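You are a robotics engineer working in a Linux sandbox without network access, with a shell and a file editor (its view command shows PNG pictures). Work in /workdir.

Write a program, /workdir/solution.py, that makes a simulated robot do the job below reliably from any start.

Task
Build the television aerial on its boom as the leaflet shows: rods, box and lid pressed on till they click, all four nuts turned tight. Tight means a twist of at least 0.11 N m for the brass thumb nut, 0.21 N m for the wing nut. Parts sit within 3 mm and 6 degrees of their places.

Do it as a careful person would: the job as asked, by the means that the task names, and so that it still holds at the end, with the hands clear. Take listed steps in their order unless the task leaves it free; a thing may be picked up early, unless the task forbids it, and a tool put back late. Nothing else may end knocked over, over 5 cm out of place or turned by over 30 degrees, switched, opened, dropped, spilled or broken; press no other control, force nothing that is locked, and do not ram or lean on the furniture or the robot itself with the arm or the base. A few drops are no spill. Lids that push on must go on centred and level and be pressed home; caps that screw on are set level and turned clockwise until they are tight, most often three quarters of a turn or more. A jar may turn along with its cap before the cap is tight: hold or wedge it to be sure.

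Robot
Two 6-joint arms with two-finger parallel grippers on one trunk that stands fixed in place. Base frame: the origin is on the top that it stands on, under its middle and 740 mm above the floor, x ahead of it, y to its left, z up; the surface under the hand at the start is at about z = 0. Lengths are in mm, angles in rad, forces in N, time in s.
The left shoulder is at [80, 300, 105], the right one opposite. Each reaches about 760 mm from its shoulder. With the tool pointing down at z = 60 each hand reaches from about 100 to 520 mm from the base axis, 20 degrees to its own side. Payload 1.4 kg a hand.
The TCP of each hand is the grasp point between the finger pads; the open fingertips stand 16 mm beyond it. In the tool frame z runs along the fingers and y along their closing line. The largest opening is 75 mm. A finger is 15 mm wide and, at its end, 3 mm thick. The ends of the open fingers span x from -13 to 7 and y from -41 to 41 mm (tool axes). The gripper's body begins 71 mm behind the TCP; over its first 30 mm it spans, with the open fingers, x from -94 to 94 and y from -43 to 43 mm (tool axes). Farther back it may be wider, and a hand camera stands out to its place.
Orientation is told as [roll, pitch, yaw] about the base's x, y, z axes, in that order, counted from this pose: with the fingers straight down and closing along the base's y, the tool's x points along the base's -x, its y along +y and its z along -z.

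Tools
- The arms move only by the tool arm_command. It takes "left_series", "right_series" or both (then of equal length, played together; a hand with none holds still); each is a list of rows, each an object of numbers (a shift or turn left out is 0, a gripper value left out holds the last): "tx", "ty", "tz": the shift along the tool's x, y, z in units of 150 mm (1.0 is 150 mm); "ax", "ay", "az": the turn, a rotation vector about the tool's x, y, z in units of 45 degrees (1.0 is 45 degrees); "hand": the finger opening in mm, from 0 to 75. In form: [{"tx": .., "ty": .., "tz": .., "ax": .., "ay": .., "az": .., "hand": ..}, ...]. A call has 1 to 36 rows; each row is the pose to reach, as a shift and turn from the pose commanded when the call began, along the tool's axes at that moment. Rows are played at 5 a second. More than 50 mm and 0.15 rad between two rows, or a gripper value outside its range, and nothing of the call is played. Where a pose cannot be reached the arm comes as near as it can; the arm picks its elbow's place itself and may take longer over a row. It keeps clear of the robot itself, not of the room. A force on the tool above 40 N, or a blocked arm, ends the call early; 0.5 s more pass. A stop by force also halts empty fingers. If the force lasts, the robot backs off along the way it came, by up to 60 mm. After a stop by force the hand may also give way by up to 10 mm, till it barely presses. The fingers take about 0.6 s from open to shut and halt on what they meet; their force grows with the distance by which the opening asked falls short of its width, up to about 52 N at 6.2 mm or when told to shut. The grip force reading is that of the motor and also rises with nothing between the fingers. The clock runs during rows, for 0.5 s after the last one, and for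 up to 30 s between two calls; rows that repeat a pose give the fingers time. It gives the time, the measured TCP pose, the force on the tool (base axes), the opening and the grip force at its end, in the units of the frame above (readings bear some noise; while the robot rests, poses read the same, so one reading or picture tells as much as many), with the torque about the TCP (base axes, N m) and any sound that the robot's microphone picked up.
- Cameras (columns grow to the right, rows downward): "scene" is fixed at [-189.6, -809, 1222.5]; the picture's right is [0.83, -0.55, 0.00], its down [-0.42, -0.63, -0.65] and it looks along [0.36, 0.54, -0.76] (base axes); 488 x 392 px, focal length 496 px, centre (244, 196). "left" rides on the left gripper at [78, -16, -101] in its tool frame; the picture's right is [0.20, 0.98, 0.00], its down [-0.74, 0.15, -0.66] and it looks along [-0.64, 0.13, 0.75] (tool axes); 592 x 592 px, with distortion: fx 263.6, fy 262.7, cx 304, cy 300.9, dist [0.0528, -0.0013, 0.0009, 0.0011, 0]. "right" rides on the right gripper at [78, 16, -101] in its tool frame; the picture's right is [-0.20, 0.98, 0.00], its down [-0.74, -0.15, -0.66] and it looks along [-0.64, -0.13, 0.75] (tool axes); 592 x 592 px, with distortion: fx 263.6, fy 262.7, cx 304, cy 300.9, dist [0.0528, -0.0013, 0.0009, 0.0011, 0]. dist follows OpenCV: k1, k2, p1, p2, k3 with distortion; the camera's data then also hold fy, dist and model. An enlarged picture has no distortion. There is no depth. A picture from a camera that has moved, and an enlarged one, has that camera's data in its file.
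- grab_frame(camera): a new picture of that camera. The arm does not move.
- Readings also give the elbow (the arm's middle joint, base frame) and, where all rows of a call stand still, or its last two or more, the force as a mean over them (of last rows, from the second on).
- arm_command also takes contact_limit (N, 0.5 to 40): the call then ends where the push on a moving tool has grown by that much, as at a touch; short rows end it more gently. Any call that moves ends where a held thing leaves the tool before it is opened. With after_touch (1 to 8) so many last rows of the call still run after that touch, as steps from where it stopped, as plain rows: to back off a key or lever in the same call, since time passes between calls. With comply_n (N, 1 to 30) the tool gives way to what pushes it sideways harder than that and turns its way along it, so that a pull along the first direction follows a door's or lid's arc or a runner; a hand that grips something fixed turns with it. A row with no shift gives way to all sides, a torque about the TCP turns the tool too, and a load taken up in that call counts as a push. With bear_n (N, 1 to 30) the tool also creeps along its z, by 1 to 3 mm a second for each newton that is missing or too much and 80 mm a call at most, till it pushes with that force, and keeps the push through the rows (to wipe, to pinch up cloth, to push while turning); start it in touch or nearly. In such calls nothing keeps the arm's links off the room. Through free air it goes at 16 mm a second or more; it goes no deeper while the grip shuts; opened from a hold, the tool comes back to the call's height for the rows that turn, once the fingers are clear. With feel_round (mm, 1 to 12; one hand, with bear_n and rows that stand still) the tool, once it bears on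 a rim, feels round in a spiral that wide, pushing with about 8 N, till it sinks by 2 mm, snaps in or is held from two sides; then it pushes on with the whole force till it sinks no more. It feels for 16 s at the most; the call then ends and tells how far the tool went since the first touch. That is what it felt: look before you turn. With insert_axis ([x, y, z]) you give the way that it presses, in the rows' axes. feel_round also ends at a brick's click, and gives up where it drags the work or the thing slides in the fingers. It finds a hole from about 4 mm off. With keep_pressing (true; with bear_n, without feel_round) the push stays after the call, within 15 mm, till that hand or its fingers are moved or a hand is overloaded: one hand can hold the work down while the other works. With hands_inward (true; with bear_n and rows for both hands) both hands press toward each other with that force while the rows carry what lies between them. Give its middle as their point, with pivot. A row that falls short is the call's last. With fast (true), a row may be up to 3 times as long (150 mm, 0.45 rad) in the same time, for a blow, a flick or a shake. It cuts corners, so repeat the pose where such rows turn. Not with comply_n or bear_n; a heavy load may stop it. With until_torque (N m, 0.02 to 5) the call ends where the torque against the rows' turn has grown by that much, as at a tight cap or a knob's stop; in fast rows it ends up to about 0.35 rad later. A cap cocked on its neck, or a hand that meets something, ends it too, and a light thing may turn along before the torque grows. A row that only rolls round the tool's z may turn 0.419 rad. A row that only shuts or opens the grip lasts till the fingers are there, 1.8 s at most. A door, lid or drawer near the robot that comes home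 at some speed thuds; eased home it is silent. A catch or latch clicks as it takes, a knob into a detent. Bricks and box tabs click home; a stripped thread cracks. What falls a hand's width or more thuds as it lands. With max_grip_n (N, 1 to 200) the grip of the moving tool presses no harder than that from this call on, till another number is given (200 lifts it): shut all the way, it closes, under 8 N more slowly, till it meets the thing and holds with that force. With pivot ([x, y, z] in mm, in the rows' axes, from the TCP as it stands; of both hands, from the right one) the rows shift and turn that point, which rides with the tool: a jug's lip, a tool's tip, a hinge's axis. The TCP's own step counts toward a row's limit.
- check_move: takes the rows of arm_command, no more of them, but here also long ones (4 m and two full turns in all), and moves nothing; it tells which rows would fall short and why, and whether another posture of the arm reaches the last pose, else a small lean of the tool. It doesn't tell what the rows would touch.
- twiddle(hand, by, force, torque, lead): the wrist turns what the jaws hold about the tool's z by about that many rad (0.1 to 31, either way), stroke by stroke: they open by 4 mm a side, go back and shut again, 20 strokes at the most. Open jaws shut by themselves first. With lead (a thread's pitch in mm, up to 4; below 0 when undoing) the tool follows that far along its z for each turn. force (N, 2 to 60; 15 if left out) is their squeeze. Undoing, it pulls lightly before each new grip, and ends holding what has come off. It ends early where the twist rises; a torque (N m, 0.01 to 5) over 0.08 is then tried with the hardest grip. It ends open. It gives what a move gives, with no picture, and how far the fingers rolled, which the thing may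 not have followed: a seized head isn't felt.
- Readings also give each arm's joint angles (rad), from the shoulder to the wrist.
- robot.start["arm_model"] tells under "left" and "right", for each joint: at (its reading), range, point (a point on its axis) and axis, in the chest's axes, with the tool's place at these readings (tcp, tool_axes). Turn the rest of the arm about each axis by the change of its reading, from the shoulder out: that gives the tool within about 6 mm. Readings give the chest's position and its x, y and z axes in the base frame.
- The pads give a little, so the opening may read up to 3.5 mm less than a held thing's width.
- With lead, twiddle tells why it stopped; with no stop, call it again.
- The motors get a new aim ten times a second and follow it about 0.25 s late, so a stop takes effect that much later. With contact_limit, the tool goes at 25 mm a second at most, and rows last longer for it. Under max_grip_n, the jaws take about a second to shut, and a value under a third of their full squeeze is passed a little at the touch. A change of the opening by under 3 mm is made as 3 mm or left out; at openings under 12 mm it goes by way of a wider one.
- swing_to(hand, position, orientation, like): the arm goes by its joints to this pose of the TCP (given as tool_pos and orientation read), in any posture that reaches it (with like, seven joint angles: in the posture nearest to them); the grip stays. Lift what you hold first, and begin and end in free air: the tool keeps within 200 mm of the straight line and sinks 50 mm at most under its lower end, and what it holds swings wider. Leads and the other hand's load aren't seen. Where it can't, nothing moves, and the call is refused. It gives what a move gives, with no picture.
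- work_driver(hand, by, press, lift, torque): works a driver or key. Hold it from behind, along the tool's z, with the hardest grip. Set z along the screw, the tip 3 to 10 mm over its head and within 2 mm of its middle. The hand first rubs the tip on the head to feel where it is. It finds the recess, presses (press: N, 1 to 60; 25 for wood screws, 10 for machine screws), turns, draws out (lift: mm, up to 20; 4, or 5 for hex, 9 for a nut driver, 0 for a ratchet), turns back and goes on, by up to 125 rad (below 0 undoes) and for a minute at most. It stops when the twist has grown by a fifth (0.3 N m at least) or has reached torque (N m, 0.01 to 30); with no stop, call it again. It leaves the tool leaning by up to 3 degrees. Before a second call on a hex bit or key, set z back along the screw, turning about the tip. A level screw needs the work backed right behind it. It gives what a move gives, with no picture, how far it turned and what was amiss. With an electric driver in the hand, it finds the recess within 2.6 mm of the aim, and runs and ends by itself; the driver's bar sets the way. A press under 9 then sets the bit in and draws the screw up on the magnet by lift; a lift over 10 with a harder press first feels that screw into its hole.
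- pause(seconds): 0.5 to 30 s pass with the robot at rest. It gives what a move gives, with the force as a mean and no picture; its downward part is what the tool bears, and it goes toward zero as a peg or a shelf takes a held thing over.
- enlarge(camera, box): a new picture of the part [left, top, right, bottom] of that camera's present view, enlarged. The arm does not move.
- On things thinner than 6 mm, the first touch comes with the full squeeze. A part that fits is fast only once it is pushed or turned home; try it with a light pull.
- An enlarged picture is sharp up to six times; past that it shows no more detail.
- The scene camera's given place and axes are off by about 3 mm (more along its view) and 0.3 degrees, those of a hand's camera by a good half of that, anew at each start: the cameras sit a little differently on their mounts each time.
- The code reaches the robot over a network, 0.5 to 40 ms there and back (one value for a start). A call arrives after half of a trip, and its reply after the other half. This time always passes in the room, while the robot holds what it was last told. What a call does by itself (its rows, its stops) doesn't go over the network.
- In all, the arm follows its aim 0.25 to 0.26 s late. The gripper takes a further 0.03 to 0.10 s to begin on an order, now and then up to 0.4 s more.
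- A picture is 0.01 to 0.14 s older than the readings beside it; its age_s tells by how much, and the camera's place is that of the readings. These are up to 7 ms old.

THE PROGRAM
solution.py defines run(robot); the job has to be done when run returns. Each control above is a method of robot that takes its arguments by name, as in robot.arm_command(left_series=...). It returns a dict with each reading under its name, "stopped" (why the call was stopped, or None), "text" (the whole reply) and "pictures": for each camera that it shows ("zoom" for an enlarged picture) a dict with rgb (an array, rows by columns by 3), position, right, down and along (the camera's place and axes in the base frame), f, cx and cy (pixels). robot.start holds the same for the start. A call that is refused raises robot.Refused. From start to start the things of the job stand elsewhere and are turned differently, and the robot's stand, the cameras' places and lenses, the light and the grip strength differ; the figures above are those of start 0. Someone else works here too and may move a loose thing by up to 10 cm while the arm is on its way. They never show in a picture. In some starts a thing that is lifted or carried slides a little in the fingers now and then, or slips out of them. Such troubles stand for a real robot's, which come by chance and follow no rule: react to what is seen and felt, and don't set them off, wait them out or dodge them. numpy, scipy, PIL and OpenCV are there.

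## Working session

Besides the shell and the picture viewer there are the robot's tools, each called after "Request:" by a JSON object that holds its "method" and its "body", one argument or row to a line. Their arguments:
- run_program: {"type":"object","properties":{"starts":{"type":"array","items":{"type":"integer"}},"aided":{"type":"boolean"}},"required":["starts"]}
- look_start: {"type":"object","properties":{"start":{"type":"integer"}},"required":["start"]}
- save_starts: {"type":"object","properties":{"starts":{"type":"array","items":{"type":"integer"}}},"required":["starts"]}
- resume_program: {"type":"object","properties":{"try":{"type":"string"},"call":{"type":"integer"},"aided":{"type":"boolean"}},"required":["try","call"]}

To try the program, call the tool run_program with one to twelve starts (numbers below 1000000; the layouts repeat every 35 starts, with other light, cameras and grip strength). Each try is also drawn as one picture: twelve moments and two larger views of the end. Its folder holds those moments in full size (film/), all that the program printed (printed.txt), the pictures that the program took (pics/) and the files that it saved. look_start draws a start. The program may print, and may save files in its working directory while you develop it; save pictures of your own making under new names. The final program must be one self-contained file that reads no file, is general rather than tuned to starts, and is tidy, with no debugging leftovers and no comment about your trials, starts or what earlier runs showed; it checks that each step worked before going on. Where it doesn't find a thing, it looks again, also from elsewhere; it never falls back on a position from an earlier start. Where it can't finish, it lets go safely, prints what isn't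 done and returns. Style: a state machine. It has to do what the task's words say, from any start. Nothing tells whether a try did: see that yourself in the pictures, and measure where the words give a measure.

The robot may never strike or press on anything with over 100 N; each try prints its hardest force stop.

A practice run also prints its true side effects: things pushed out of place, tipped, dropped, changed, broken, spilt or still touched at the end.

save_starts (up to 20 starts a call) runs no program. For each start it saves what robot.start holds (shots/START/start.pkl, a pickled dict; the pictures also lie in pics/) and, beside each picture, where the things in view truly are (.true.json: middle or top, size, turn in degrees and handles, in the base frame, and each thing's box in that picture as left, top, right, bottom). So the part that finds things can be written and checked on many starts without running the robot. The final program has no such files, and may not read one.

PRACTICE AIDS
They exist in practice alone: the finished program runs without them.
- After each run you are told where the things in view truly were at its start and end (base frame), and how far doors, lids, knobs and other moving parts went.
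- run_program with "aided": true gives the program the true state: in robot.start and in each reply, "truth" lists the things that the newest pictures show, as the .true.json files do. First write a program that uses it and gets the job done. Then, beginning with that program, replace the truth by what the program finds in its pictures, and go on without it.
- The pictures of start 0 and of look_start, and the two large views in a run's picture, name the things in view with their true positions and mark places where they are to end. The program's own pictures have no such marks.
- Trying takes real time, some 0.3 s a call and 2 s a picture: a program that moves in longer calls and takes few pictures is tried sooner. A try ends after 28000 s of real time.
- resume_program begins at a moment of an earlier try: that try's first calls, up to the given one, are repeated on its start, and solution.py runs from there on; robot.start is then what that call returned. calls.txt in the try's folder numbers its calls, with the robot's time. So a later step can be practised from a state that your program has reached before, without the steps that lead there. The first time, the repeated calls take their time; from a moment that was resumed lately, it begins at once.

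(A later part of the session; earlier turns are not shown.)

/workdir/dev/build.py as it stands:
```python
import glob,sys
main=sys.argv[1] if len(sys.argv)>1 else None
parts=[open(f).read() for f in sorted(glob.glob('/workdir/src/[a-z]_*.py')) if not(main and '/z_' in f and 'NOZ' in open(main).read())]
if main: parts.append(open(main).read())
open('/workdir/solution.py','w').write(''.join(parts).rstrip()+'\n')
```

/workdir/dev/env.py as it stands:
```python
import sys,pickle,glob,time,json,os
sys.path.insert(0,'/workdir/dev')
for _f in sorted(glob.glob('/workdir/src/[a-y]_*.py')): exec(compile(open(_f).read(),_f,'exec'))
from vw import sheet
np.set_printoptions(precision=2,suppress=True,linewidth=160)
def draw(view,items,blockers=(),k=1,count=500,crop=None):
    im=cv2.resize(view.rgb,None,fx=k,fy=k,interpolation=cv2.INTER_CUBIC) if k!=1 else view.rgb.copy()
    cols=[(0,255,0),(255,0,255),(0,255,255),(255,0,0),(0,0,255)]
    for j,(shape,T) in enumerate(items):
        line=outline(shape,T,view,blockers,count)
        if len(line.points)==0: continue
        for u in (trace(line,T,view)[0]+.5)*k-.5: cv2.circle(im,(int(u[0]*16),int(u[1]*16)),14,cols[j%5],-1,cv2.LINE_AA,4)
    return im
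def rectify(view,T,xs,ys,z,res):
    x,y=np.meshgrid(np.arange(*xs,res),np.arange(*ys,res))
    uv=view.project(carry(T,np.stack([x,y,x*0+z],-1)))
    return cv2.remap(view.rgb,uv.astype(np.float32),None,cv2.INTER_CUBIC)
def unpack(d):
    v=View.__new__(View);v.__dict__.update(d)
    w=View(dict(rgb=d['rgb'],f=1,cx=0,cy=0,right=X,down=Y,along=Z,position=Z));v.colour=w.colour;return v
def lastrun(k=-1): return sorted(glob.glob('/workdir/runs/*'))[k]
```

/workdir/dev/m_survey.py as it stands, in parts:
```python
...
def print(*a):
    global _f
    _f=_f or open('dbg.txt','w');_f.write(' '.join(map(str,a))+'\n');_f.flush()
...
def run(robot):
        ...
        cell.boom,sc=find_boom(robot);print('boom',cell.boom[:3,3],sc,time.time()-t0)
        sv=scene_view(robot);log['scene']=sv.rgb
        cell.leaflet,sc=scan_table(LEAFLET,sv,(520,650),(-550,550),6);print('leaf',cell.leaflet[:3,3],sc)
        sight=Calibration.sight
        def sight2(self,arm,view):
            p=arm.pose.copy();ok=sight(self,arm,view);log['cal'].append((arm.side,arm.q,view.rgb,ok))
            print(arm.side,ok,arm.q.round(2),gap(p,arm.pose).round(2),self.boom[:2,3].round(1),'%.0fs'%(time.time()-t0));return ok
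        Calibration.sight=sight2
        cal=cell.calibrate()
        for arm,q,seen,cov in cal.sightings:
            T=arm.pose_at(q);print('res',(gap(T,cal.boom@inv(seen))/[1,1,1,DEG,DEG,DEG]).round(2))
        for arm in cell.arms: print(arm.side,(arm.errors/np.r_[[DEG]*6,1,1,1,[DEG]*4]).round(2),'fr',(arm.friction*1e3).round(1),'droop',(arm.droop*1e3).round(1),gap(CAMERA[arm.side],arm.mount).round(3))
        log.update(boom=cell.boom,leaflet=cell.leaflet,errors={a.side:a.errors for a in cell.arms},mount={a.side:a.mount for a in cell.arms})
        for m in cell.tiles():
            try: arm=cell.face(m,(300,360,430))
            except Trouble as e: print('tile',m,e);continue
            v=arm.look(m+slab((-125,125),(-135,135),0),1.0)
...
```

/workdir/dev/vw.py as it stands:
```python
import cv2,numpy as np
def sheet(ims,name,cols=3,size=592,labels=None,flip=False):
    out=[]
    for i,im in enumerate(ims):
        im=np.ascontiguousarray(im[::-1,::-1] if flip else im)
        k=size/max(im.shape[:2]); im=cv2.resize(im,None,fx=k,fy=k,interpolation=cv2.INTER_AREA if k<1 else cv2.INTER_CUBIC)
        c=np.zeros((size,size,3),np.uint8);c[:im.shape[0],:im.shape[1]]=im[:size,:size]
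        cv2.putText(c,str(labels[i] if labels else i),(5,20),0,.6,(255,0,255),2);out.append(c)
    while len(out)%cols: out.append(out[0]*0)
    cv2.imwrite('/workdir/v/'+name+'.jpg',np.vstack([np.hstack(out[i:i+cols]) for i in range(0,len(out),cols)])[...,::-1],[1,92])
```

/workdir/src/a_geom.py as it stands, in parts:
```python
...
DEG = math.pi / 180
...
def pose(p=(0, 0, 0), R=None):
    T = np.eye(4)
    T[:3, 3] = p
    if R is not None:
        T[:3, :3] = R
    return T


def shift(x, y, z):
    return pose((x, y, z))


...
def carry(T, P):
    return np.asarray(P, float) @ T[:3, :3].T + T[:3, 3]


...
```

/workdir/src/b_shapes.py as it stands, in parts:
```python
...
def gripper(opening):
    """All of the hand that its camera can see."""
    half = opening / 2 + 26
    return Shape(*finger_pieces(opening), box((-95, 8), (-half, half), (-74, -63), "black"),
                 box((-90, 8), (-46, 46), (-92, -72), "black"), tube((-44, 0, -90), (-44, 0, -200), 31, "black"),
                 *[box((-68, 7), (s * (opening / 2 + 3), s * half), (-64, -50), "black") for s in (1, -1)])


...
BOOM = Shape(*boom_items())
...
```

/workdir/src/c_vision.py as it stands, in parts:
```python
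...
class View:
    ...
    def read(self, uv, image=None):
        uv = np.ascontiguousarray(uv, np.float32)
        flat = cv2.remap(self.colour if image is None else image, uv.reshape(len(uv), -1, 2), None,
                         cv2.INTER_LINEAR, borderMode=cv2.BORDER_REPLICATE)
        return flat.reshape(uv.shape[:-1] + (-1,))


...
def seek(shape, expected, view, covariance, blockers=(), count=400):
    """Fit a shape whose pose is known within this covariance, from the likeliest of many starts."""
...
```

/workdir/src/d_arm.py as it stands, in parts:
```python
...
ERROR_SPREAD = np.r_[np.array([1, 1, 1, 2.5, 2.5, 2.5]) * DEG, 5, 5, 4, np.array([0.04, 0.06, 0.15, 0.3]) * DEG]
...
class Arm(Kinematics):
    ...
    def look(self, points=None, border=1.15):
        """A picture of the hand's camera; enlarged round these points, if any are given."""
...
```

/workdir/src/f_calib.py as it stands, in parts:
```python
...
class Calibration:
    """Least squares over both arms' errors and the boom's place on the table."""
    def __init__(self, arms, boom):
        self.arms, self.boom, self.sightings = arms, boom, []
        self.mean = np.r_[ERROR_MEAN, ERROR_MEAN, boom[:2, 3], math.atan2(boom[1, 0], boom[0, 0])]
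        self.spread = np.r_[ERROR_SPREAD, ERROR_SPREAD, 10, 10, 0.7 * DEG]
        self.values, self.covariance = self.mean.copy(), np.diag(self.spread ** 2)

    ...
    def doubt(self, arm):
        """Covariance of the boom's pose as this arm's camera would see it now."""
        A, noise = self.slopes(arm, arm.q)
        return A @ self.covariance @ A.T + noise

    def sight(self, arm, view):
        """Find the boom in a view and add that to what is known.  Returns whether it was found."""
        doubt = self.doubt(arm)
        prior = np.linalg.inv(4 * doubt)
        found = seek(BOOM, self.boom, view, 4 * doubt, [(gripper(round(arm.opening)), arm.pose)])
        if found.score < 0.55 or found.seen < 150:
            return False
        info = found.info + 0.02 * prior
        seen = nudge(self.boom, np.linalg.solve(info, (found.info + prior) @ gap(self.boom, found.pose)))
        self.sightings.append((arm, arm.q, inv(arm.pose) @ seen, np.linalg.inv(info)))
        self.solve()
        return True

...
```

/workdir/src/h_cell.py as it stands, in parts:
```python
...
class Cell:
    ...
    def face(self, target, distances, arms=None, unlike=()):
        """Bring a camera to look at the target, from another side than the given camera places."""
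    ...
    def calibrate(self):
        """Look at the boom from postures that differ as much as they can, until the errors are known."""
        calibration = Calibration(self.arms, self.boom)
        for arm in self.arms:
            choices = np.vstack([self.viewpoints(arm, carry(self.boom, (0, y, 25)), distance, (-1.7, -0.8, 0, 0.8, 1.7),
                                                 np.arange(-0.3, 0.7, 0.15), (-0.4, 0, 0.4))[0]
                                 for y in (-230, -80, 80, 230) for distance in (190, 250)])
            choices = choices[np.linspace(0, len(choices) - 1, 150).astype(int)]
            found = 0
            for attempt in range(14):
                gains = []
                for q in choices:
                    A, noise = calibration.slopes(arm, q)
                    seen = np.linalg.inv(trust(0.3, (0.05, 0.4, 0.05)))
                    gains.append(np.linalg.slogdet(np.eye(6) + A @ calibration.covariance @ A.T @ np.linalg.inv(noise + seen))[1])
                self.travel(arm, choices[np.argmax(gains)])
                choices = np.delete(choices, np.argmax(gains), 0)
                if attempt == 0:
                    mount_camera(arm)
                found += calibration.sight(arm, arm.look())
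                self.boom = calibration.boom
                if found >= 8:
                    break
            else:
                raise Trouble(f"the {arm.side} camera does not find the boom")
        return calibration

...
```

View /workdir/v/a.jpg

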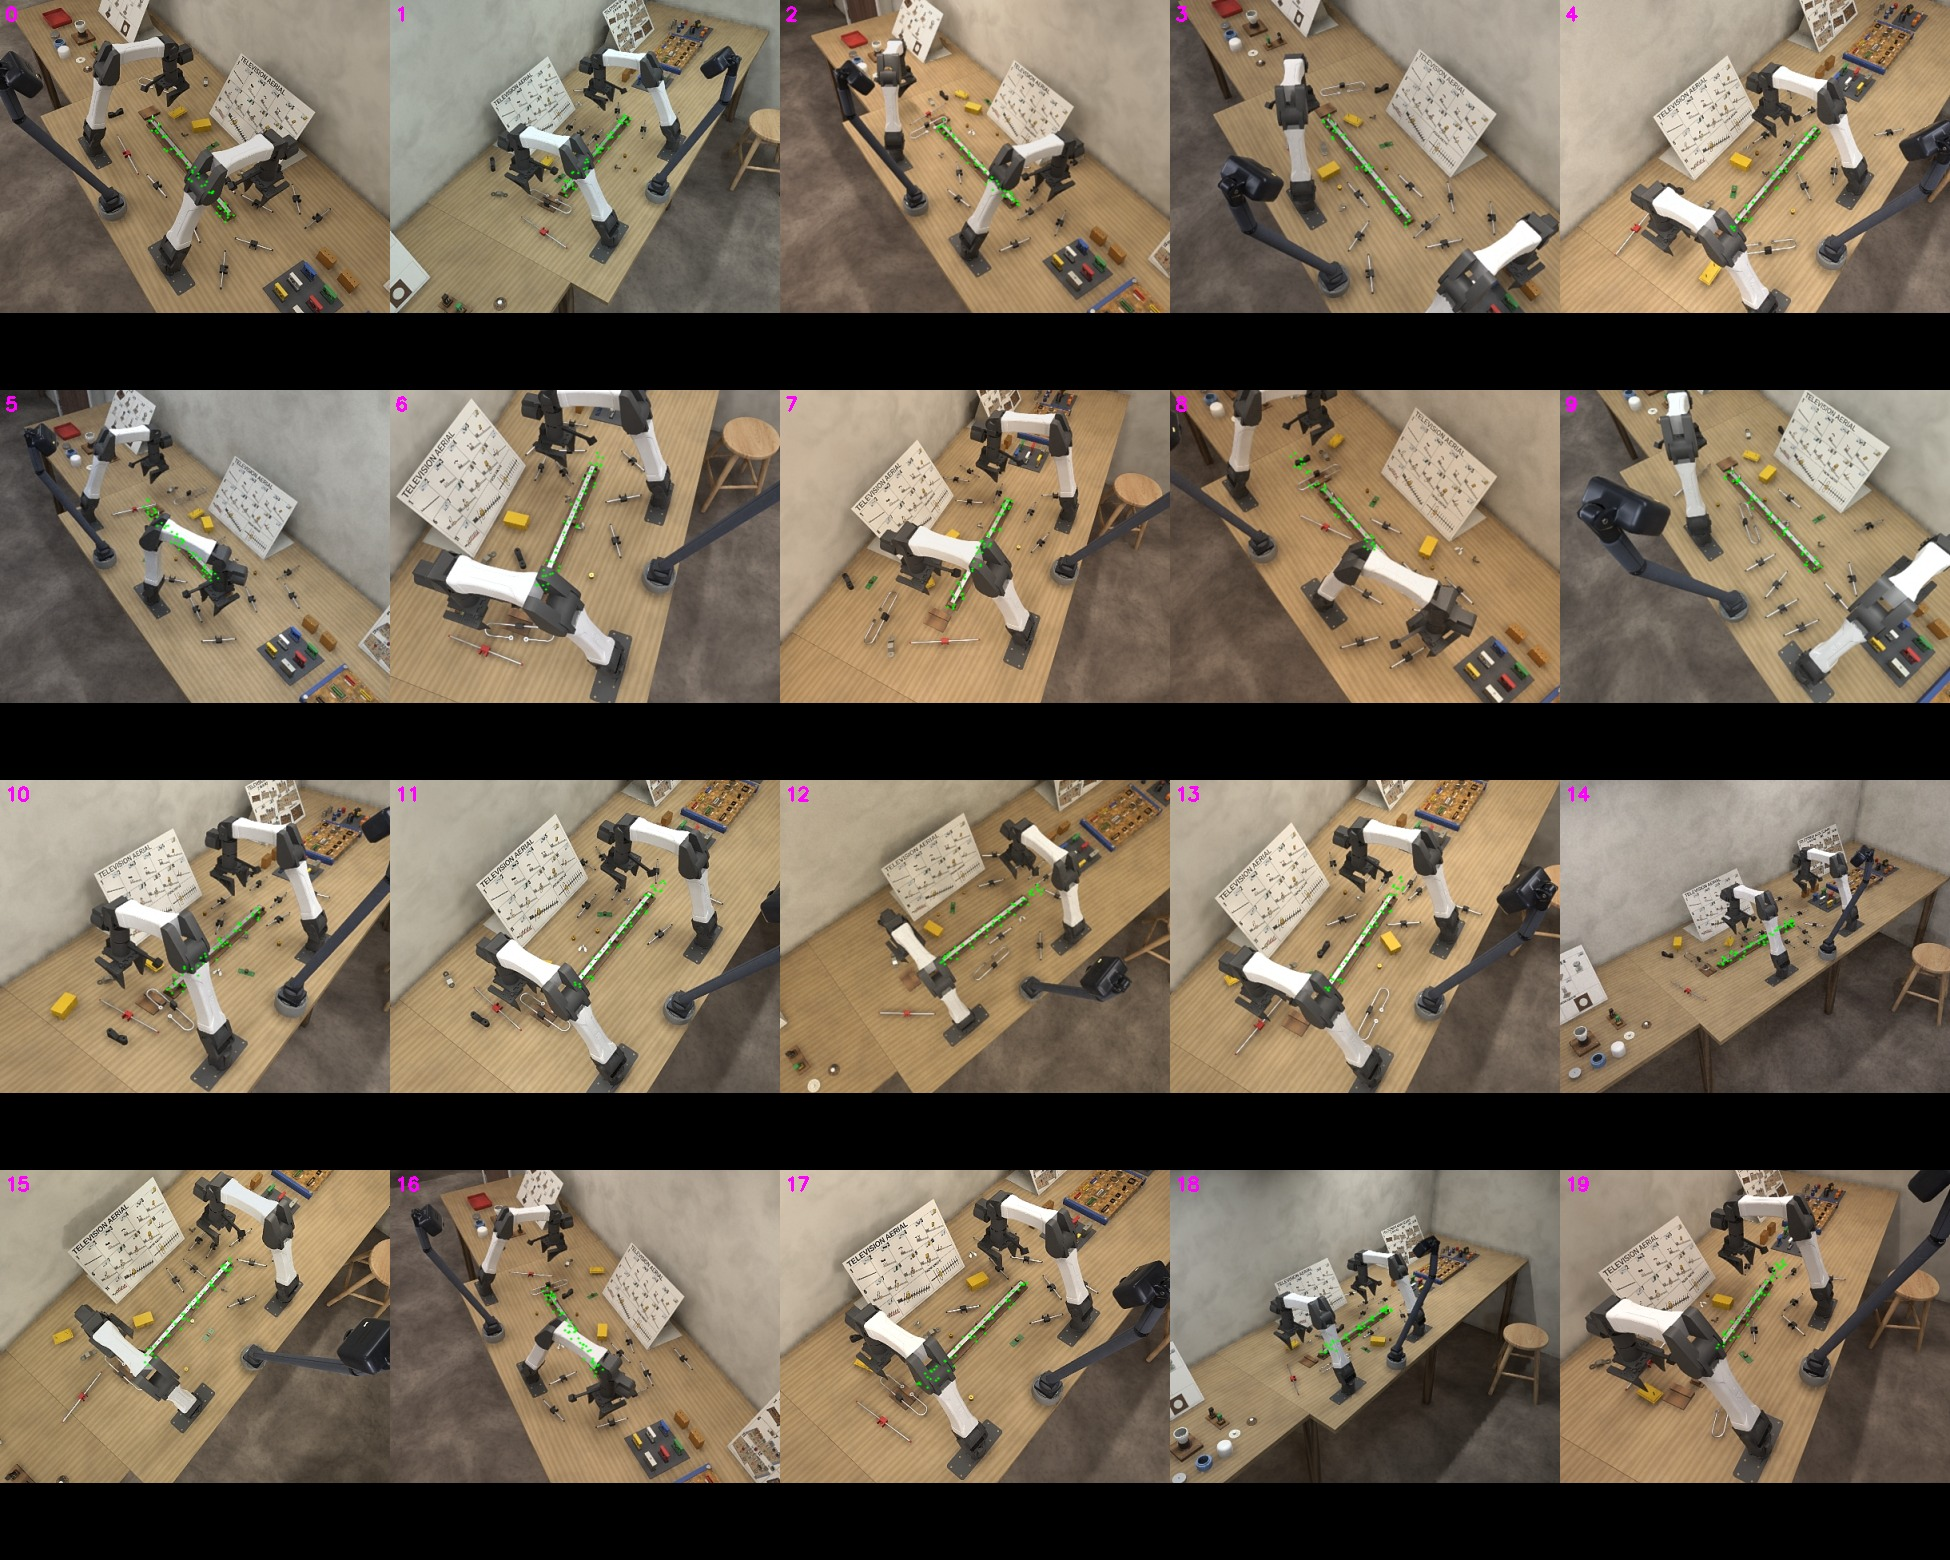

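```bash
cd /workdir && python - <<'E'
p='src/f_calib.py';s=open(p).read()
s=s.replace('''        self.spread = np.r_[ERROR_SPREAD, ERROR_SPREAD, 10, 10, 0.7 * DEG]''','''        self.spread = np.r_[ERROR_SPREAD, ERROR_SPREAD, 12, 18, 0.5 * DEG]''')
s=s.replace('''    def sight(self, arm, view):''','''    def slide_along(self, arm, view):
        """An end of the boom may have been hidden from the scene camera: try places all along its line."""
        hand = [(gripper(round(arm.opening)), arm.pose)]
        fits = [seek(BOOM, self.boom @ shift(0, y, 0), view, 2 * self.doubt(arm), hand) for y in range(-160, 161, 40)]
        found = max(fits, key=lambda f: f.score)
        if found.score > 0.55:
            self.boom[1, 3] = self.mean[-2] = self.values[-2] = found.pose[1, 3]
        return found.score > 0.55

    def sight(self, arm, view):''')
open(p,'w').write(s)
p='src/h_cell.py';s=open(p).read()
s=s.replace('''        calibration = Calibration(self.arms, self.boom)
''','''        calibration = Calibration(self.arms, self.boom)
        for y in (240, -240, 160):
            arm = self.face(carry(self.boom, (0, y, 25)), (320, 370))
            if calibration.slide_along(arm, arm.look()):
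                break
''')
open(p,'w').write(s)
p='dev/m_survey.py';s=open(p).read()
s=s.replace("cal=cell.calibrate()","cal=cell.calibrate();print('final boom',cal.boom[:2,3],[t['centre'] for t in log['truth'].values() if t['name']=='aerial boom'])")
open(p,'w').write(s)
E
python dev/build.py dev/m_survey.py
```

```text
(no output)
```

Request:
{"method": "run_program", "body": {
  "starts": [0,2,3,8,14,16],
  "aided": true
}}

```text
start 0: the program ran to its end; ended at 243 s after 107 calls; force stops 0; side effects: none; picture: runs/016_start0/film.png
truly, at the start (base frame, mm): folded dipole middle [476.0, 504.0, 11.0], turned -149.0 degrees; matching board middle [478.0, 52.0, 7.0], turned -87.0 degrees; mast clamp block middle [227.0, 440.0, 11.0], turned 176.0 degrees; mast clamp strap middle [687.0, 407.0, 8.0], turned 54.0 degrees; short aerial rod middle [195.0, -409.0, 8.0], turned 138.0 degrees; short aerial rod middle [196.0, -222.0, 8.0], turned -12.0 degrees; short aerial rod middle [444.0, -271.0, 8.0], turned 22.0 degrees; short aerial rod middle [582.0, -336.0, 8.0], turned 149.0 degrees; short aerial rod middle [331.0, -394.0, 8.0], turned 36.0 degrees; short aerial rod middle [587.0, -437.0, 8.0], turned -104.0 degrees; short aerial rod middle [184.0, 0.0, 8.0], turned -176.0 degrees; short aerial rod middle [416.0, -127.0, 8.0], turned -11.0 degrees; long reflector rod middle [160.0, 204.0, 8.0], turned -6.0 degrees; junction box base middle [457.0, 291.0, 19.0], turned -83.0 degrees; brass thumb nut middle [484.0, -77.0, 9.0], turned 167.0 degrees; junction box lid middle [494.0, 162.0, 18.0], turned 69.0 degrees
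truly, at the end (base frame, mm): folded dipole middle [476.0, 504.0, 11.0], turned -149.0 degrees; matching board middle [478.0, 52.0, 7.0], turned -87.0 degrees; mast clamp block middle [227.0, 440.0, 11.0], turned 176.0 degrees; mast clamp strap middle [687.0, 407.0, 8.0], turned 54.0 degrees; short aerial rod middle [195.0, -409.0, 8.0], turned 138.0 degrees; short aerial rod middle [196.0, -222.0, 8.0], turned -12.0 degrees; short aerial rod middle [444.0, -271.0, 8.0], turned 22.0 degrees; short aerial rod middle [582.0, -336.0, 8.0], turned 149.0 degrees; short aerial rod middle [331.0, -394.0, 8.0], turned 36.0 degrees; short aerial rod middle [587.0, -437.0, 8.0], turned -104.0 degrees; short aerial rod middle [184.0, 0.0, 8.0], turned -176.0 degrees; short aerial rod middle [416.0, -127.0, 8.0], turned -11.0 degrees; long reflector rod middle [160.0, 204.0, 8.0], turned -6.0 degrees; junction box base middle [457.0, 291.0, 19.0], turned -83.0 degrees; brass thumb nut middle [258.0, -124.0, 9.0], turned -39.0 degrees; brass thumb nut middle [484.0, -77.0, 9.0], turned 167.0 degrees

start 2: the program crashed; ended at 79 s after 43 calls; force stops 0; side effects: none; picture: runs/016_start2/film.png
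truly, at the start (base frame, mm): folded dipole middle [275.0, 389.0, 15.0], turned -88.0 degrees; matching board middle [634.0, 408.0, 7.0], turned 172.0 degrees; mast clamp block middle [466.0, 570.0, 11.0], turned -88.0 degrees; mast clamp strap middle [389.0, 568.0, 8.0], turned 78.0 degrees; short aerial rod middle [220.0, -365.0, 8.0], turned -98.0 degrees; short aerial rod middle [161.0, -62.0, 8.0], turned 12.0 degrees; short aerial rod middle [362.0, -275.0, 8.0], turned -86.0 degrees; short aerial rod middle [424.0, -383.0, 8.0], turned -19.0 degrees; short aerial rod middle [462.0, -49.0, 8.0], turned 51.0 degrees; short aerial rod middle [696.0, -170.0, 8.0], turned -86.0 degrees; short aerial rod middle [242.0, 59.0, 8.0], turned 156.0 degrees; short aerial rod middle [449.0, -198.0, 8.0], turned -69.0 degrees; long reflector rod middle [321.0, 477.0, 14.0], turned -78.0 degrees; junction box base middle [547.0, 526.0, 19.0], turned 18.0 degrees; junction box lid middle [529.0, 386.0, 18.0], turned -150.0 degrees; blue plug-in module middle [407.0, -522.0, 32.0], turned -90.0 degrees
truly, at the end (base frame, mm): folded dipole middle [275.0, 389.0, 15.0], turned -88.0 degrees; matching board middle [634.0, 408.0, 7.0], turned 172.0 degrees; mast clamp block middle [466.0, 570.0, 11.0], turned -88.0 degrees; mast clamp strap middle [389.0, 568.0, 8.0], turned 78.0 degrees; short aerial rod middle [220.0, -365.0, 8.0], turned -98.0 degrees; short aerial rod middle [362.0, -275.0, 8.0], turned -86.0 degrees; short aerial rod middle [424.0, -383.0, 8.0], turned -19.0 degrees; short aerial rod middle [462.0, -49.0, 8.0], turned 51.0 degrees; short aerial rod middle [696.0, -170.0, 8.0], turned -86.0 degrees; short aerial rod middle [242.0, 59.0, 8.0], turned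 156.0 degrees; short aerial rod middle [449.0, -198.0, 8.0], turned -69.0 degrees; long reflector rod middle [321.0, 477.0, 14.0], turned -78.0 degrees; junction box base middle [547.0, 526.0, 19.0], turned 18.0 degrees; brass thumb nut middle [438.0, 301.0, 9.0], turned -3.0 degrees; junction box lid middle [529.0, 386.0, 18.0], turned -150.0 degrees; wing nut middle [433.0, 253.0, 5.0], turned -52.0 degrees
Traceback (most recent call last):
  File "solution.py", line 1239, in run
    cal=cell.calibrate();print('final boom',cal.boom[:2,3],[t['centre'] for t in log['truth'].values() if t['name']=='aerial boom'])
  File "solution.py", line 1198, in calibrate
    raise Trouble(f"the {arm.side} camera does not find the boom")
<run_path>.Trouble: the left camera does not find the boom

start 3: the program ran to its end; ended at 223 s after 106 calls; force stops 0; side effects: none; picture: runs/016_start3/film.png
truly, at the start (base frame, mm): folded dipole middle [485.0, 736.0, 11.0], turned -108.0 degrees; matching board middle [464.0, 370.0, 7.0], turned -105.0 degrees; mast clamp block middle [630.0, 640.0, 11.0], turned -5.0 degrees; mast clamp strap middle [246.0, 491.0, 8.0], turned 68.0 degrees; short aerial rod middle [421.0, 155.0, 8.0], turned 6.0 degrees; short aerial rod middle [109.0, -40.0, 8.0], turned -28.0 degrees; short aerial rod middle [154.0, 89.0, 8.0], turned 115.0 degrees; short aerial rod middle [377.0, -94.0, 8.0], turned 70.0 degrees; short aerial rod middle [580.0, -109.0, 8.0], turned -38.0 degrees; short aerial rod middle [369.0, -6.0, 8.0], turned -80.0 degrees; short aerial rod middle [242.0, 231.0, 8.0], turned -177.0 degrees; short aerial rod middle [511.0, 32.0, 14.0], turned -31.0 degrees; long reflector rod middle [168.0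, 669.0, 8.0], turned -25.0 degrees; junction box base middle [421.0, 549.0, 19.0], turned 23.0 degrees; brass thumb nut middle [200.0, 293.0, 9.0], turned -43.0 degrees; junction box lid middle [200.0, 374.0, 18.0], turned 91.0 degrees
truly, at the end (base frame, mm): folded dipole middle [485.0, 736.0, 11.0], turned -108.0 degrees; matching board middle [464.0, 370.0, 7.0], turned -105.0 degrees; mast clamp block middle [630.0, 640.0, 11.0], turned -5.0 degrees; mast clamp strap middle [246.0, 491.0, 8.0], turned 68.0 degrees; short aerial rod middle [421.0, 155.0, 8.0], turned 6.0 degrees; short aerial rod middle [109.0, -40.0, 8.0], turned -28.0 degrees; short aerial rod middle [154.0, 89.0, 8.0], turned 115.0 degrees; short aerial rod middle [377.0, -94.0, 8.0], turned 70.0 degrees; short aerial rod middle [580.0, -109.0, 8.0], turned -38.0 degrees; short aerial rod middle [369.0, -6.0, 8.0], turned -80.0 degrees; short aerial rod middle [242.0, 231.0, 8.0], turned -177.0 degrees; short aerial rod middle [511.0, 32.0, 14.0], turned -31.0 degrees; long reflector rod middle [168.0, 669.0, 8.0], turned -25.0 degrees; junction box base middle [421.0, 549.0, 19.0], turned 23.0 degrees; brass thumb nut middle [200.0, 293.0, 9.0], turned -43.0 degrees; junction box lid middle [200.0, 374.0, 18.0], turned 91.0 degrees

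start 8: the program ran to its end; ended at 256 s after 108 calls; force stops 0; side effects: none; picture: runs/016_start8/film.png
truly, at the start (base frame, mm): folded dipole middle [355.0, 168.0, 20.0], turned -90.0 degrees; matching board middle [464.0, -58.0, 7.0], turned 114.0 degrees; mast clamp block middle [352.0, 291.0, 11.0], turned -2.0 degrees; mast clamp strap middle [446.0, 267.0, 8.0], turned 88.0 degrees; short aerial rod middle [77.0, -486.0, 8.0], turned -111.0 degrees; short aerial rod middle [379.0, -407.0, 8.0], turned -179.0 degrees; short aerial rod middle [326.0, -551.0, 8.0], turned 42.0 degrees; short aerial rod middle [407.0, -570.0, 14.0], turned -2.0 degrees; short aerial rod middle [456.0, -544.0, 8.0], turned 3.0 degrees; short aerial rod middle [167.0, -615.0, 8.0], turned -97.0 degrees; short aerial rod middle [196.0, -364.0, 8.0], turned -160.0 degrees; short aerial rod middle [427.0, -180.0, 8.0], turned -157.0 degrees; long reflector rod middle [237.0, -49.0, 8.0], turned 25.0 degrees; junction box base middle [530.0, 301.0, 19.0], turned -69.0 degrees; brass thumb nut middle [446.0, -422.0, 9.0], turned -67.0 degrees; junction box lid middle [483.0, -353.0, 18.0], turned 115.0 degrees
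truly, at the end (base frame, mm): folded dipole middle [355.0, 168.0, 20.0], turned -90.0 degrees; matching board middle [464.0, -58.0, 7.0], turned 114.0 degrees; mast clamp block middle [352.0, 291.0, 11.0], turned -2.0 degrees; mast clamp strap middle [446.0, 267.0, 8.0], turned 88.0 degrees; short aerial rod middle [77.0, -486.0, 8.0], turned -111.0 degrees; short aerial rod middle [379.0, -407.0, 8.0], turned -179.0 degrees; short aerial rod middle [326.0, -551.0, 8.0], turned 42.0 degrees; short aerial rod middle [407.0, -570.0, 14.0], turned -2.0 degrees; short aerial rod middle [456.0, -544.0, 8.0], turned 3.0 degrees; short aerial rod middle [167.0, -615.0, 8.0], turned -97.0 degrees; short aerial rod middle [196.0, -364.0, 8.0], turned -160.0 degrees; short aerial rod middle [427.0, -180.0, 8.0], turned -157.0 degrees; long reflector rod middle [237.0, -49.0, 8.0], turned 25.0 degrees; junction box base middle [530.0, 301.0, 19.0], turned -69.0 degrees; brass thumb nut middle [446.0, -422.0, 9.0], turned -67.0 degrees; junction box lid middle [483.0, -353.0, 18.0], turned 115.0 degrees

start 14: the program ran to its end; ended at 221 s after 100 calls; force stops 0; side effects: none; picture: runs/016_start14/film.png
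truly, at the start (base frame, mm): folded dipole middle [449.0, 571.0, 14.0], turned 91.0 degrees; matching board middle [472.0, 166.0, 7.0], turned 179.0 degrees; mast clamp block middle [604.0, 656.0, 11.0], turned -153.0 degrees; mast clamp strap middle [469.0, 457.0, 8.0], turned 74.0 degrees; short aerial rod middle [152.0, 5.0, 8.0], turned 87.0 degrees; short aerial rod middle [577.0, -212.0, 8.0], turned -14.0 degrees; short aerial rod middle [226.0, -156.0, 8.0], turned -57.0 degrees; short aerial rod middle [222.0, -63.0, 8.0], turned 78.0 degrees; short aerial rod middle [373.0, -182.0, 8.0], turned -13.0 degrees; short aerial rod middle [394.0, 130.0, 8.0], turned 179.0 degrees; short aerial rod middle [421.0, 242.0, 8.0], turned 76.0 degrees; short aerial rod middle [228.0, 83.0, 8.0], turned 84.0 degrees; long reflector rod middle [299.0, 741.0, 8.0], turned -78.0 degrees; junction box base middle [452.0, 332.0, 19.0], turned 31.0 degrees; brass thumb nut middle [382.0, 298.0, 9.0], turned -48.0 degrees; brass thumb nut middle [475.0, 58.0, 9.0], turned 161.0 degrees
truly, at the end (base frame, mm): folded dipole middle [449.0, 571.0, 14.0], turned 91.0 degrees; mast clamp block middle [604.0, 656.0, 11.0], turned -153.0 degrees; mast clamp strap middle [469.0, 457.0, 8.0], turned 74.0 degrees; short aerial rod middle [152.0, 5.0, 8.0], turned 87.0 degrees; short aerial rod middle [577.0, -212.0, 8.0], turned -14.0 degrees; short aerial rod middle [226.0, -156.0, 8.0], turned -57.0 degrees; short aerial rod middle [222.0, -63.0, 8.0], turned 78.0 degrees; short aerial rod middle [373.0, -182.0, 8.0], turned -13.0 degrees; short aerial rod middle [394.0, 130.0, 8.0], turned 179.0 degrees; short aerial rod middle [228.0, 83.0, 8.0], turned 84.0 degrees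; long reflector rod middle [299.0, 741.0, 8.0], turned -78.0 degrees; brass thumb nut middle [475.0, 58.0, 9.0], turned 161.0 degrees; junction box lid middle [640.0, 559.0, 18.0], turned 51.0 degrees; wing nut middle [473.0, -163.0, 5.0], turned 115.0 degrees; wing nut middle [213.0, 167.0, 5.0], turned -27.0 degrees; tuner module middle [287.0, -458.0, 31.0], turned -90.0 degrees

start 16: the program crashed; ended at 31 s after 16 calls; force stops 0; side effects: none; picture: runs/016_start16/film.png
truly, at the start (base frame, mm): folded dipole middle [355.0, 168.0, 20.0], turned -90.0 degrees; matching board middle [527.0, 25.0, 7.0], turned 96.0 degrees; mast clamp block middle [418.0, 86.0, 11.0], turned 18.0 degrees; mast clamp strap middle [534.0, 313.0, 8.0], turned 34.0 degrees; short aerial rod middle [252.0, -647.0, 8.0], turned -97.0 degrees; short aerial rod middle [458.0, -364.0, 8.0], turned 8.0 degrees; short aerial rod middle [175.0, -372.0, 8.0], turned 93.0 degrees; short aerial rod middle [398.0, -573.0, 8.0], turned -91.0 degrees; short aerial rod middle [77.0, -493.0, 8.0], turned -166.0 degrees; short aerial rod middle [502.0, -512.0, 8.0], turned 171.0 degrees; short aerial rod middle [686.0, -519.0, 8.0], turned -179.0 degrees; short aerial rod middle [526.0, -327.0, 8.0], turned -15.0 degrees; long reflector rod middle [313.0, 313.0, 8.0], turned 54.0 degrees; junction box base middle [634.0, 177.0, 19.0], turned -117.0 degrees; junction box lid middle [442.0, -227.0, 18.0], turned -31.0 degrees; wing nut middle [240.0, -205.0, 5.0], turned -8.0 degrees
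truly, at the end (base frame, mm): folded dipole middle [355.0, 168.0, 20.0], turned -90.0 degrees; matching board middle [527.0, 25.0, 7.0], turned 96.0 degrees; mast clamp block middle [418.0, 86.0, 11.0], turned 18.0 degrees; mast clamp strap middle [534.0, 313.0, 8.0], turned 34.0 degrees; short aerial rod middle [252.0, -647.0, 8.0], turned -97.0 degrees; short aerial rod middle [458.0, -364.0, 8.0], turned 8.0 degrees; short aerial rod middle [175.0, -372.0, 8.0], turned 93.0 degrees; short aerial rod middle [398.0, -573.0, 8.0], turned -91.0 degrees; short aerial rod middle [77.0, -493.0, 8.0], turned -166.0 degrees; short aerial rod middle [502.0, -512.0, 8.0], turned 171.0 degrees; short aerial rod middle [686.0, -519.0, 8.0], turned -179.0 degrees; short aerial rod middle [526.0, -327.0, 8.0], turned -15.0 degrees; long reflector rod middle [313.0, 313.0, 8.0], turned 54.0 degrees; junction box base middle [634.0, 177.0, 19.0], turned -117.0 degrees; brass thumb nut middle [395.0, -62.0, 9.0], turned -145.0 degrees; brass thumb nut middle [227.0, 33.0, 9.0], turned -131.0 degrees
Traceback (most recent call last):
  File "solution.py", line 1239, in run
    cal=cell.calibrate();print('final boom',cal.boom[:2,3],[t['centre'] for t in log['truth'].values() if t['name']=='aerial boom'])
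  File "solution.py", line 1189, in calibrate
    self.travel(arm, choices[np.argmax(gains)])
    ~~~~~~~~~~~^^^^^^^^^^^^^^^^^^^^^^^^^^^^^^^^
  File "solution.py", line 1131, in travel
    stopped = arm.follow(self.obstacles(arm).way_to(goal, arm.opening, load), free=True)
                         ~~~~~~~~~~~~~~~~~~~~~~~~~~^^^^^^^^^^^^^^^^^^^^^^^^^
  File "solution.py", line 934, in way_to
    raise Trouble("there is no clear way")
<run_path>.Trouble: there is no clear way
```

```bash
cd /workdir; for d in runs/016*; do echo $d; grep -E "^(boom|leaf|final)" $d/dbg.txt; grep -c False $d/dbg.txt; grep -E "^(left|right) \[" $d/dbg.txt | cut -c1-110; tail -1 $d/dbg.txt; done
```

```text
runs/016_start0
boom [325.5  32.    0. ] 0.9950639 5.899839878082275
leaf [575.11  20.86   0.  ] 0.939925192296505
final boom [339.66  19.1 ] []
1
left [ 0.81 -0.55  0.38 -3.34  1.55  1.35 -2.36 -1.21  1.98  0.08 -0.01  0.2  -0.  ] fr [ 7.5 14.5 17.9 11.2 1
right [ 0.45 -0.61  0.11 -2.28  1.14 -1.34 -0.1   0.03 -0.48  0.07 -0.02  0.3   0.02] fr [ 5.1 15.4 13.5  6.8 
tile [ 184. -386.    0.] left [1.05 0.93 0.66 1.07 1.06 1.28] [440. 440.] 134s
runs/016_start14
boom [315. 214.   0.] 0.3818201 5.978550434112549
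leaf [555.36 227.62   0.  ] 0.8659842076525092
final boom [330.83 218.28] [[330.0, 220.0, 46.0]]
0
left [ 0.22  0.02 -0.16 -2.89 -0.51  1.69 -9.93  0.34  1.88  0.07 -0.01  0.38  0.35] fr [ 5.5 11.8 11.8 11.1 1
right [-1.21 -0.35  0.    2.46 -3.17 -2.82  7.18 -1.77 -3.89  0.07  0.01  0.48  0.25] fr [ 4.7 14.4 12.3 11.8 
tile [ 172. -185.    0.] left [1.16 0.47 1.03 1.43 1.53 1.4 ] [424. 424.] 126s
runs/016_start16
boom [ 327.5 -184.     0. ] 0.99203503 5.840023040771484
leaf [ 580.17 -192.52    0.  ] 0.9200094020366669
0
left True [ 1.12 -0.37  2.2   0.74  1.76 -1.42] [-1.    6.29 -7.98  0.02  0.01 -0.  ] [ 322.2 -173.4] 20s
runs/016_start2
boom [334. 316.   0.] 0.49923065 5.614140272140503
leaf [573.42  98.46   0.  ] 0.923933642009894
13
left False [-0.47 -0.65  2.27  1.12  1.34  1.2 ] [0. 0. 0. 0. 0. 0.] [323.4 200.3] 52s
runs/016_start3
boom [323.5 322.    0. ] 0.99648356 5.500916481018066
leaf [571.21 317.03   0.  ] 0.9464917798837026
final boom [323.7  323.31] []
2
left [-0.25 -0.    0.68  1.97  1.26 -2.92  6.47 -4.43  1.61  0.04  0.03  0.43  0.68] fr [ 6.5  9.1 11.9  9.8 1
right [ 1.19 -0.11  0.29 -1.55  3.52 -0.42 -6.5   6.    3.83  0.05  0.02  0.38  0.37] fr [ 5.  17.1 12.  13.6 
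tile [171. -83.   0.] right [ 0.61 -0.49  1.98  1.45  1.4   1.15] [425. 425.] 127s
runs/016_start8
boom [ 339.5 -178.     0. ] 0.96982765 5.471553802490234
leaf [ 583.34 -164.5     0.  ] 0.9168880152702331
final boom [ 333.52 -177.83] []
0
left [-0.09 -0.08 -0.01 -1.6   0.1  -5.35 -1.89 -3.12  1.23  0.06  0.01  0.39  0.36] fr [ 3.4 13.3  9.  11.2  
right [ 0.03 -0.86 -0.06  0.22  0.75 -0.13  2.93  3.71 -4.    0.05 -0.01  0.42  0.59] fr [ 5.3 11.3  9.5 13.4 
tile [ 177. -582.    0.] right [-1.43 -0.07  1.63  1.46  1.53  1.35] [388. 388.] 140s
```

```bash
cd /workdir; grep -E "^res|True|False" runs/016_start0/dbg.txt | cut -c1-130; ls runs/016_start2/pics | head -12; cd dev; cat > t19.py <<'E'
from env import *
ims=[]
for s in (2,14):
    for f in sorted(glob.glob(f'/workdir/runs/016_start{s}/pics/*.png'))[3:5]:
        ims.append(cv2.imread(f)[...,::-1])
sheet(ims,'a',2,700)
E
python t19.py
```

```text
left False [ 0.77  0.43  1.58  1.45  1.84 -1.16] [0. 0. 0. 0. 0. 0.] [325.5   3.8] 18s
left True [ 1.34  0.84  0.88  1.42  2.   -1.28] [ -2.53 -14.25   7.58  -0.07  -0.05   0.01] [340.3  18.2] 21s
left True [-0.65 -0.09  2.39  0.81  0.86  0.7 ] [-1.72 -2.1   1.12 -0.01 -0.01 -0.  ] [340.2  20.1] 26s
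left True [ 0.51 -0.61  2.2   0.96  1.72 -0.59] [ 1.61 -1.12  0.54 -0.   -0.    0.  ] [339.5  19.2] 31s
left True [ 1.29  0.57  1.34  0.63  1.68 -1.54] [ 0.76 -0.42 -0.83  0.   -0.    0.  ] [339.9  19.8] 34s
left True [ 1.07 -0.05  2.28  0.82  2.27 -0.78] [-0.04  0.44  0.68  0.   -0.    0.  ] [339.7  19.7] 36s
left True [-0.81 -0.17  2.24  1.17  0.85  0.49] [ 0.19  0.34 -0.03 -0.    0.    0.  ] [339.8  19.5] 43s
left True [ 0.72  0.91  0.59  1.43  1.11 -0.25] [-0.86  0.69  0.03  0.    0.   -0.  ] [339.9  19.5] 46s
left True [ 1.09 -0.49  2.26  0.8   1.8  -1.36] [ 0.05 -0.2  -0.04  0.    0.   -0.  ] [339.9  19.5] 48s
right True [0.58 0.81 0.95 1.39 1.14 1.28] [ 5.86  4.63  1.76  0.02 -0.08  0.03] [342.   19.7] 56s
right True [-0.66 -0.13  2.22  1.09  0.86  0.59] [ 0.86  2.5   0.51  0.02  0.01 -0.  ] [339.6  19.4] 58s
right True [ 1.39  0.5   1.61  0.63  2.18 -1.26] [ 0.84 -0.25  1.6   0.   -0.01 -0.  ] [339.7  19.3] 63s
right True [ 0.85 -0.67  2.34  0.93  1.87 -1.25] [ 0.34  0.76  0.32  0.   -0.    0.  ] [339.7  19.1] 66s
right True [-0.52 -0.05  2.36  0.75  0.86  0.77] [ 0.06  0.1  -0.12  0.    0.   -0.  ] [339.6  19.1] 70s
right True [1.17 0.84 0.73 0.95 2.02 0.87] [-0.67  0.28  0.15  0.    0.    0.  ] [339.6  19.2] 74s
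right True [ 1.1  -0.02  1.97  1.18  2.17 -0.82] [ 0.13  0.    0.37 -0.   -0.    0.  ] [339.6  19.2] 76s
right True [ 1.07  0.93  0.55  1.2   1.16 -1.73] [ 0.22 -0.31  0.27  0.   -0.   -0.  ] [339.7  19.1] 79s
res [-1.18 -0.01  0.06 -0.2  -0.31 -0.14]
res [-0.57 -0.72 -0.02  0.01 -0.49 -0.03]
res [ 1.75 -0.56 -0.12 -0.14  0.23 -0.11]
res [-0.26 -0.83 -2.52 -0.28 -0.29 -0.08]
res [0.91 0.81 1.42 0.12 0.23 0.35]
res [-0.25  0.65 -0.01  0.09 -0.08  0.21]
res [-1.32  1.14 -0.05  0.27  0.28  0.03]
res [ 0.86 -0.78 -0.42 -0.1   0.17 -0.12]
res [-1.54 -0.53 -0.22 -0.15 -1.08  0.04]
res [ 0.68 -0.66 -0.54  0.46  0.17  0.02]
res [-0.4  -0.31 -0.58 -0.08 -0.65  0.03]
res [ 0.66  0.7   0.19  0.28  0.11 -0.03]
res [-0.11  0.04 -0.69  0.49  0.06 -0.07]
res [-2.33  1.05 -0.09  0.06 -0.04  0.39]
res [0.38 0.07 0.56 0.01 0.05 0.03]
res [ 0.43 -0.99  0.1  -0.1  -0.98 -0.18]
000_left.json
000_left.png
000_right.json
000_right.png
000_scene.json
000_scene.png
007_scene.json
007_scene.png
008_zoom.json
008_zoom.png
009_scene.json
009_scene.png
```

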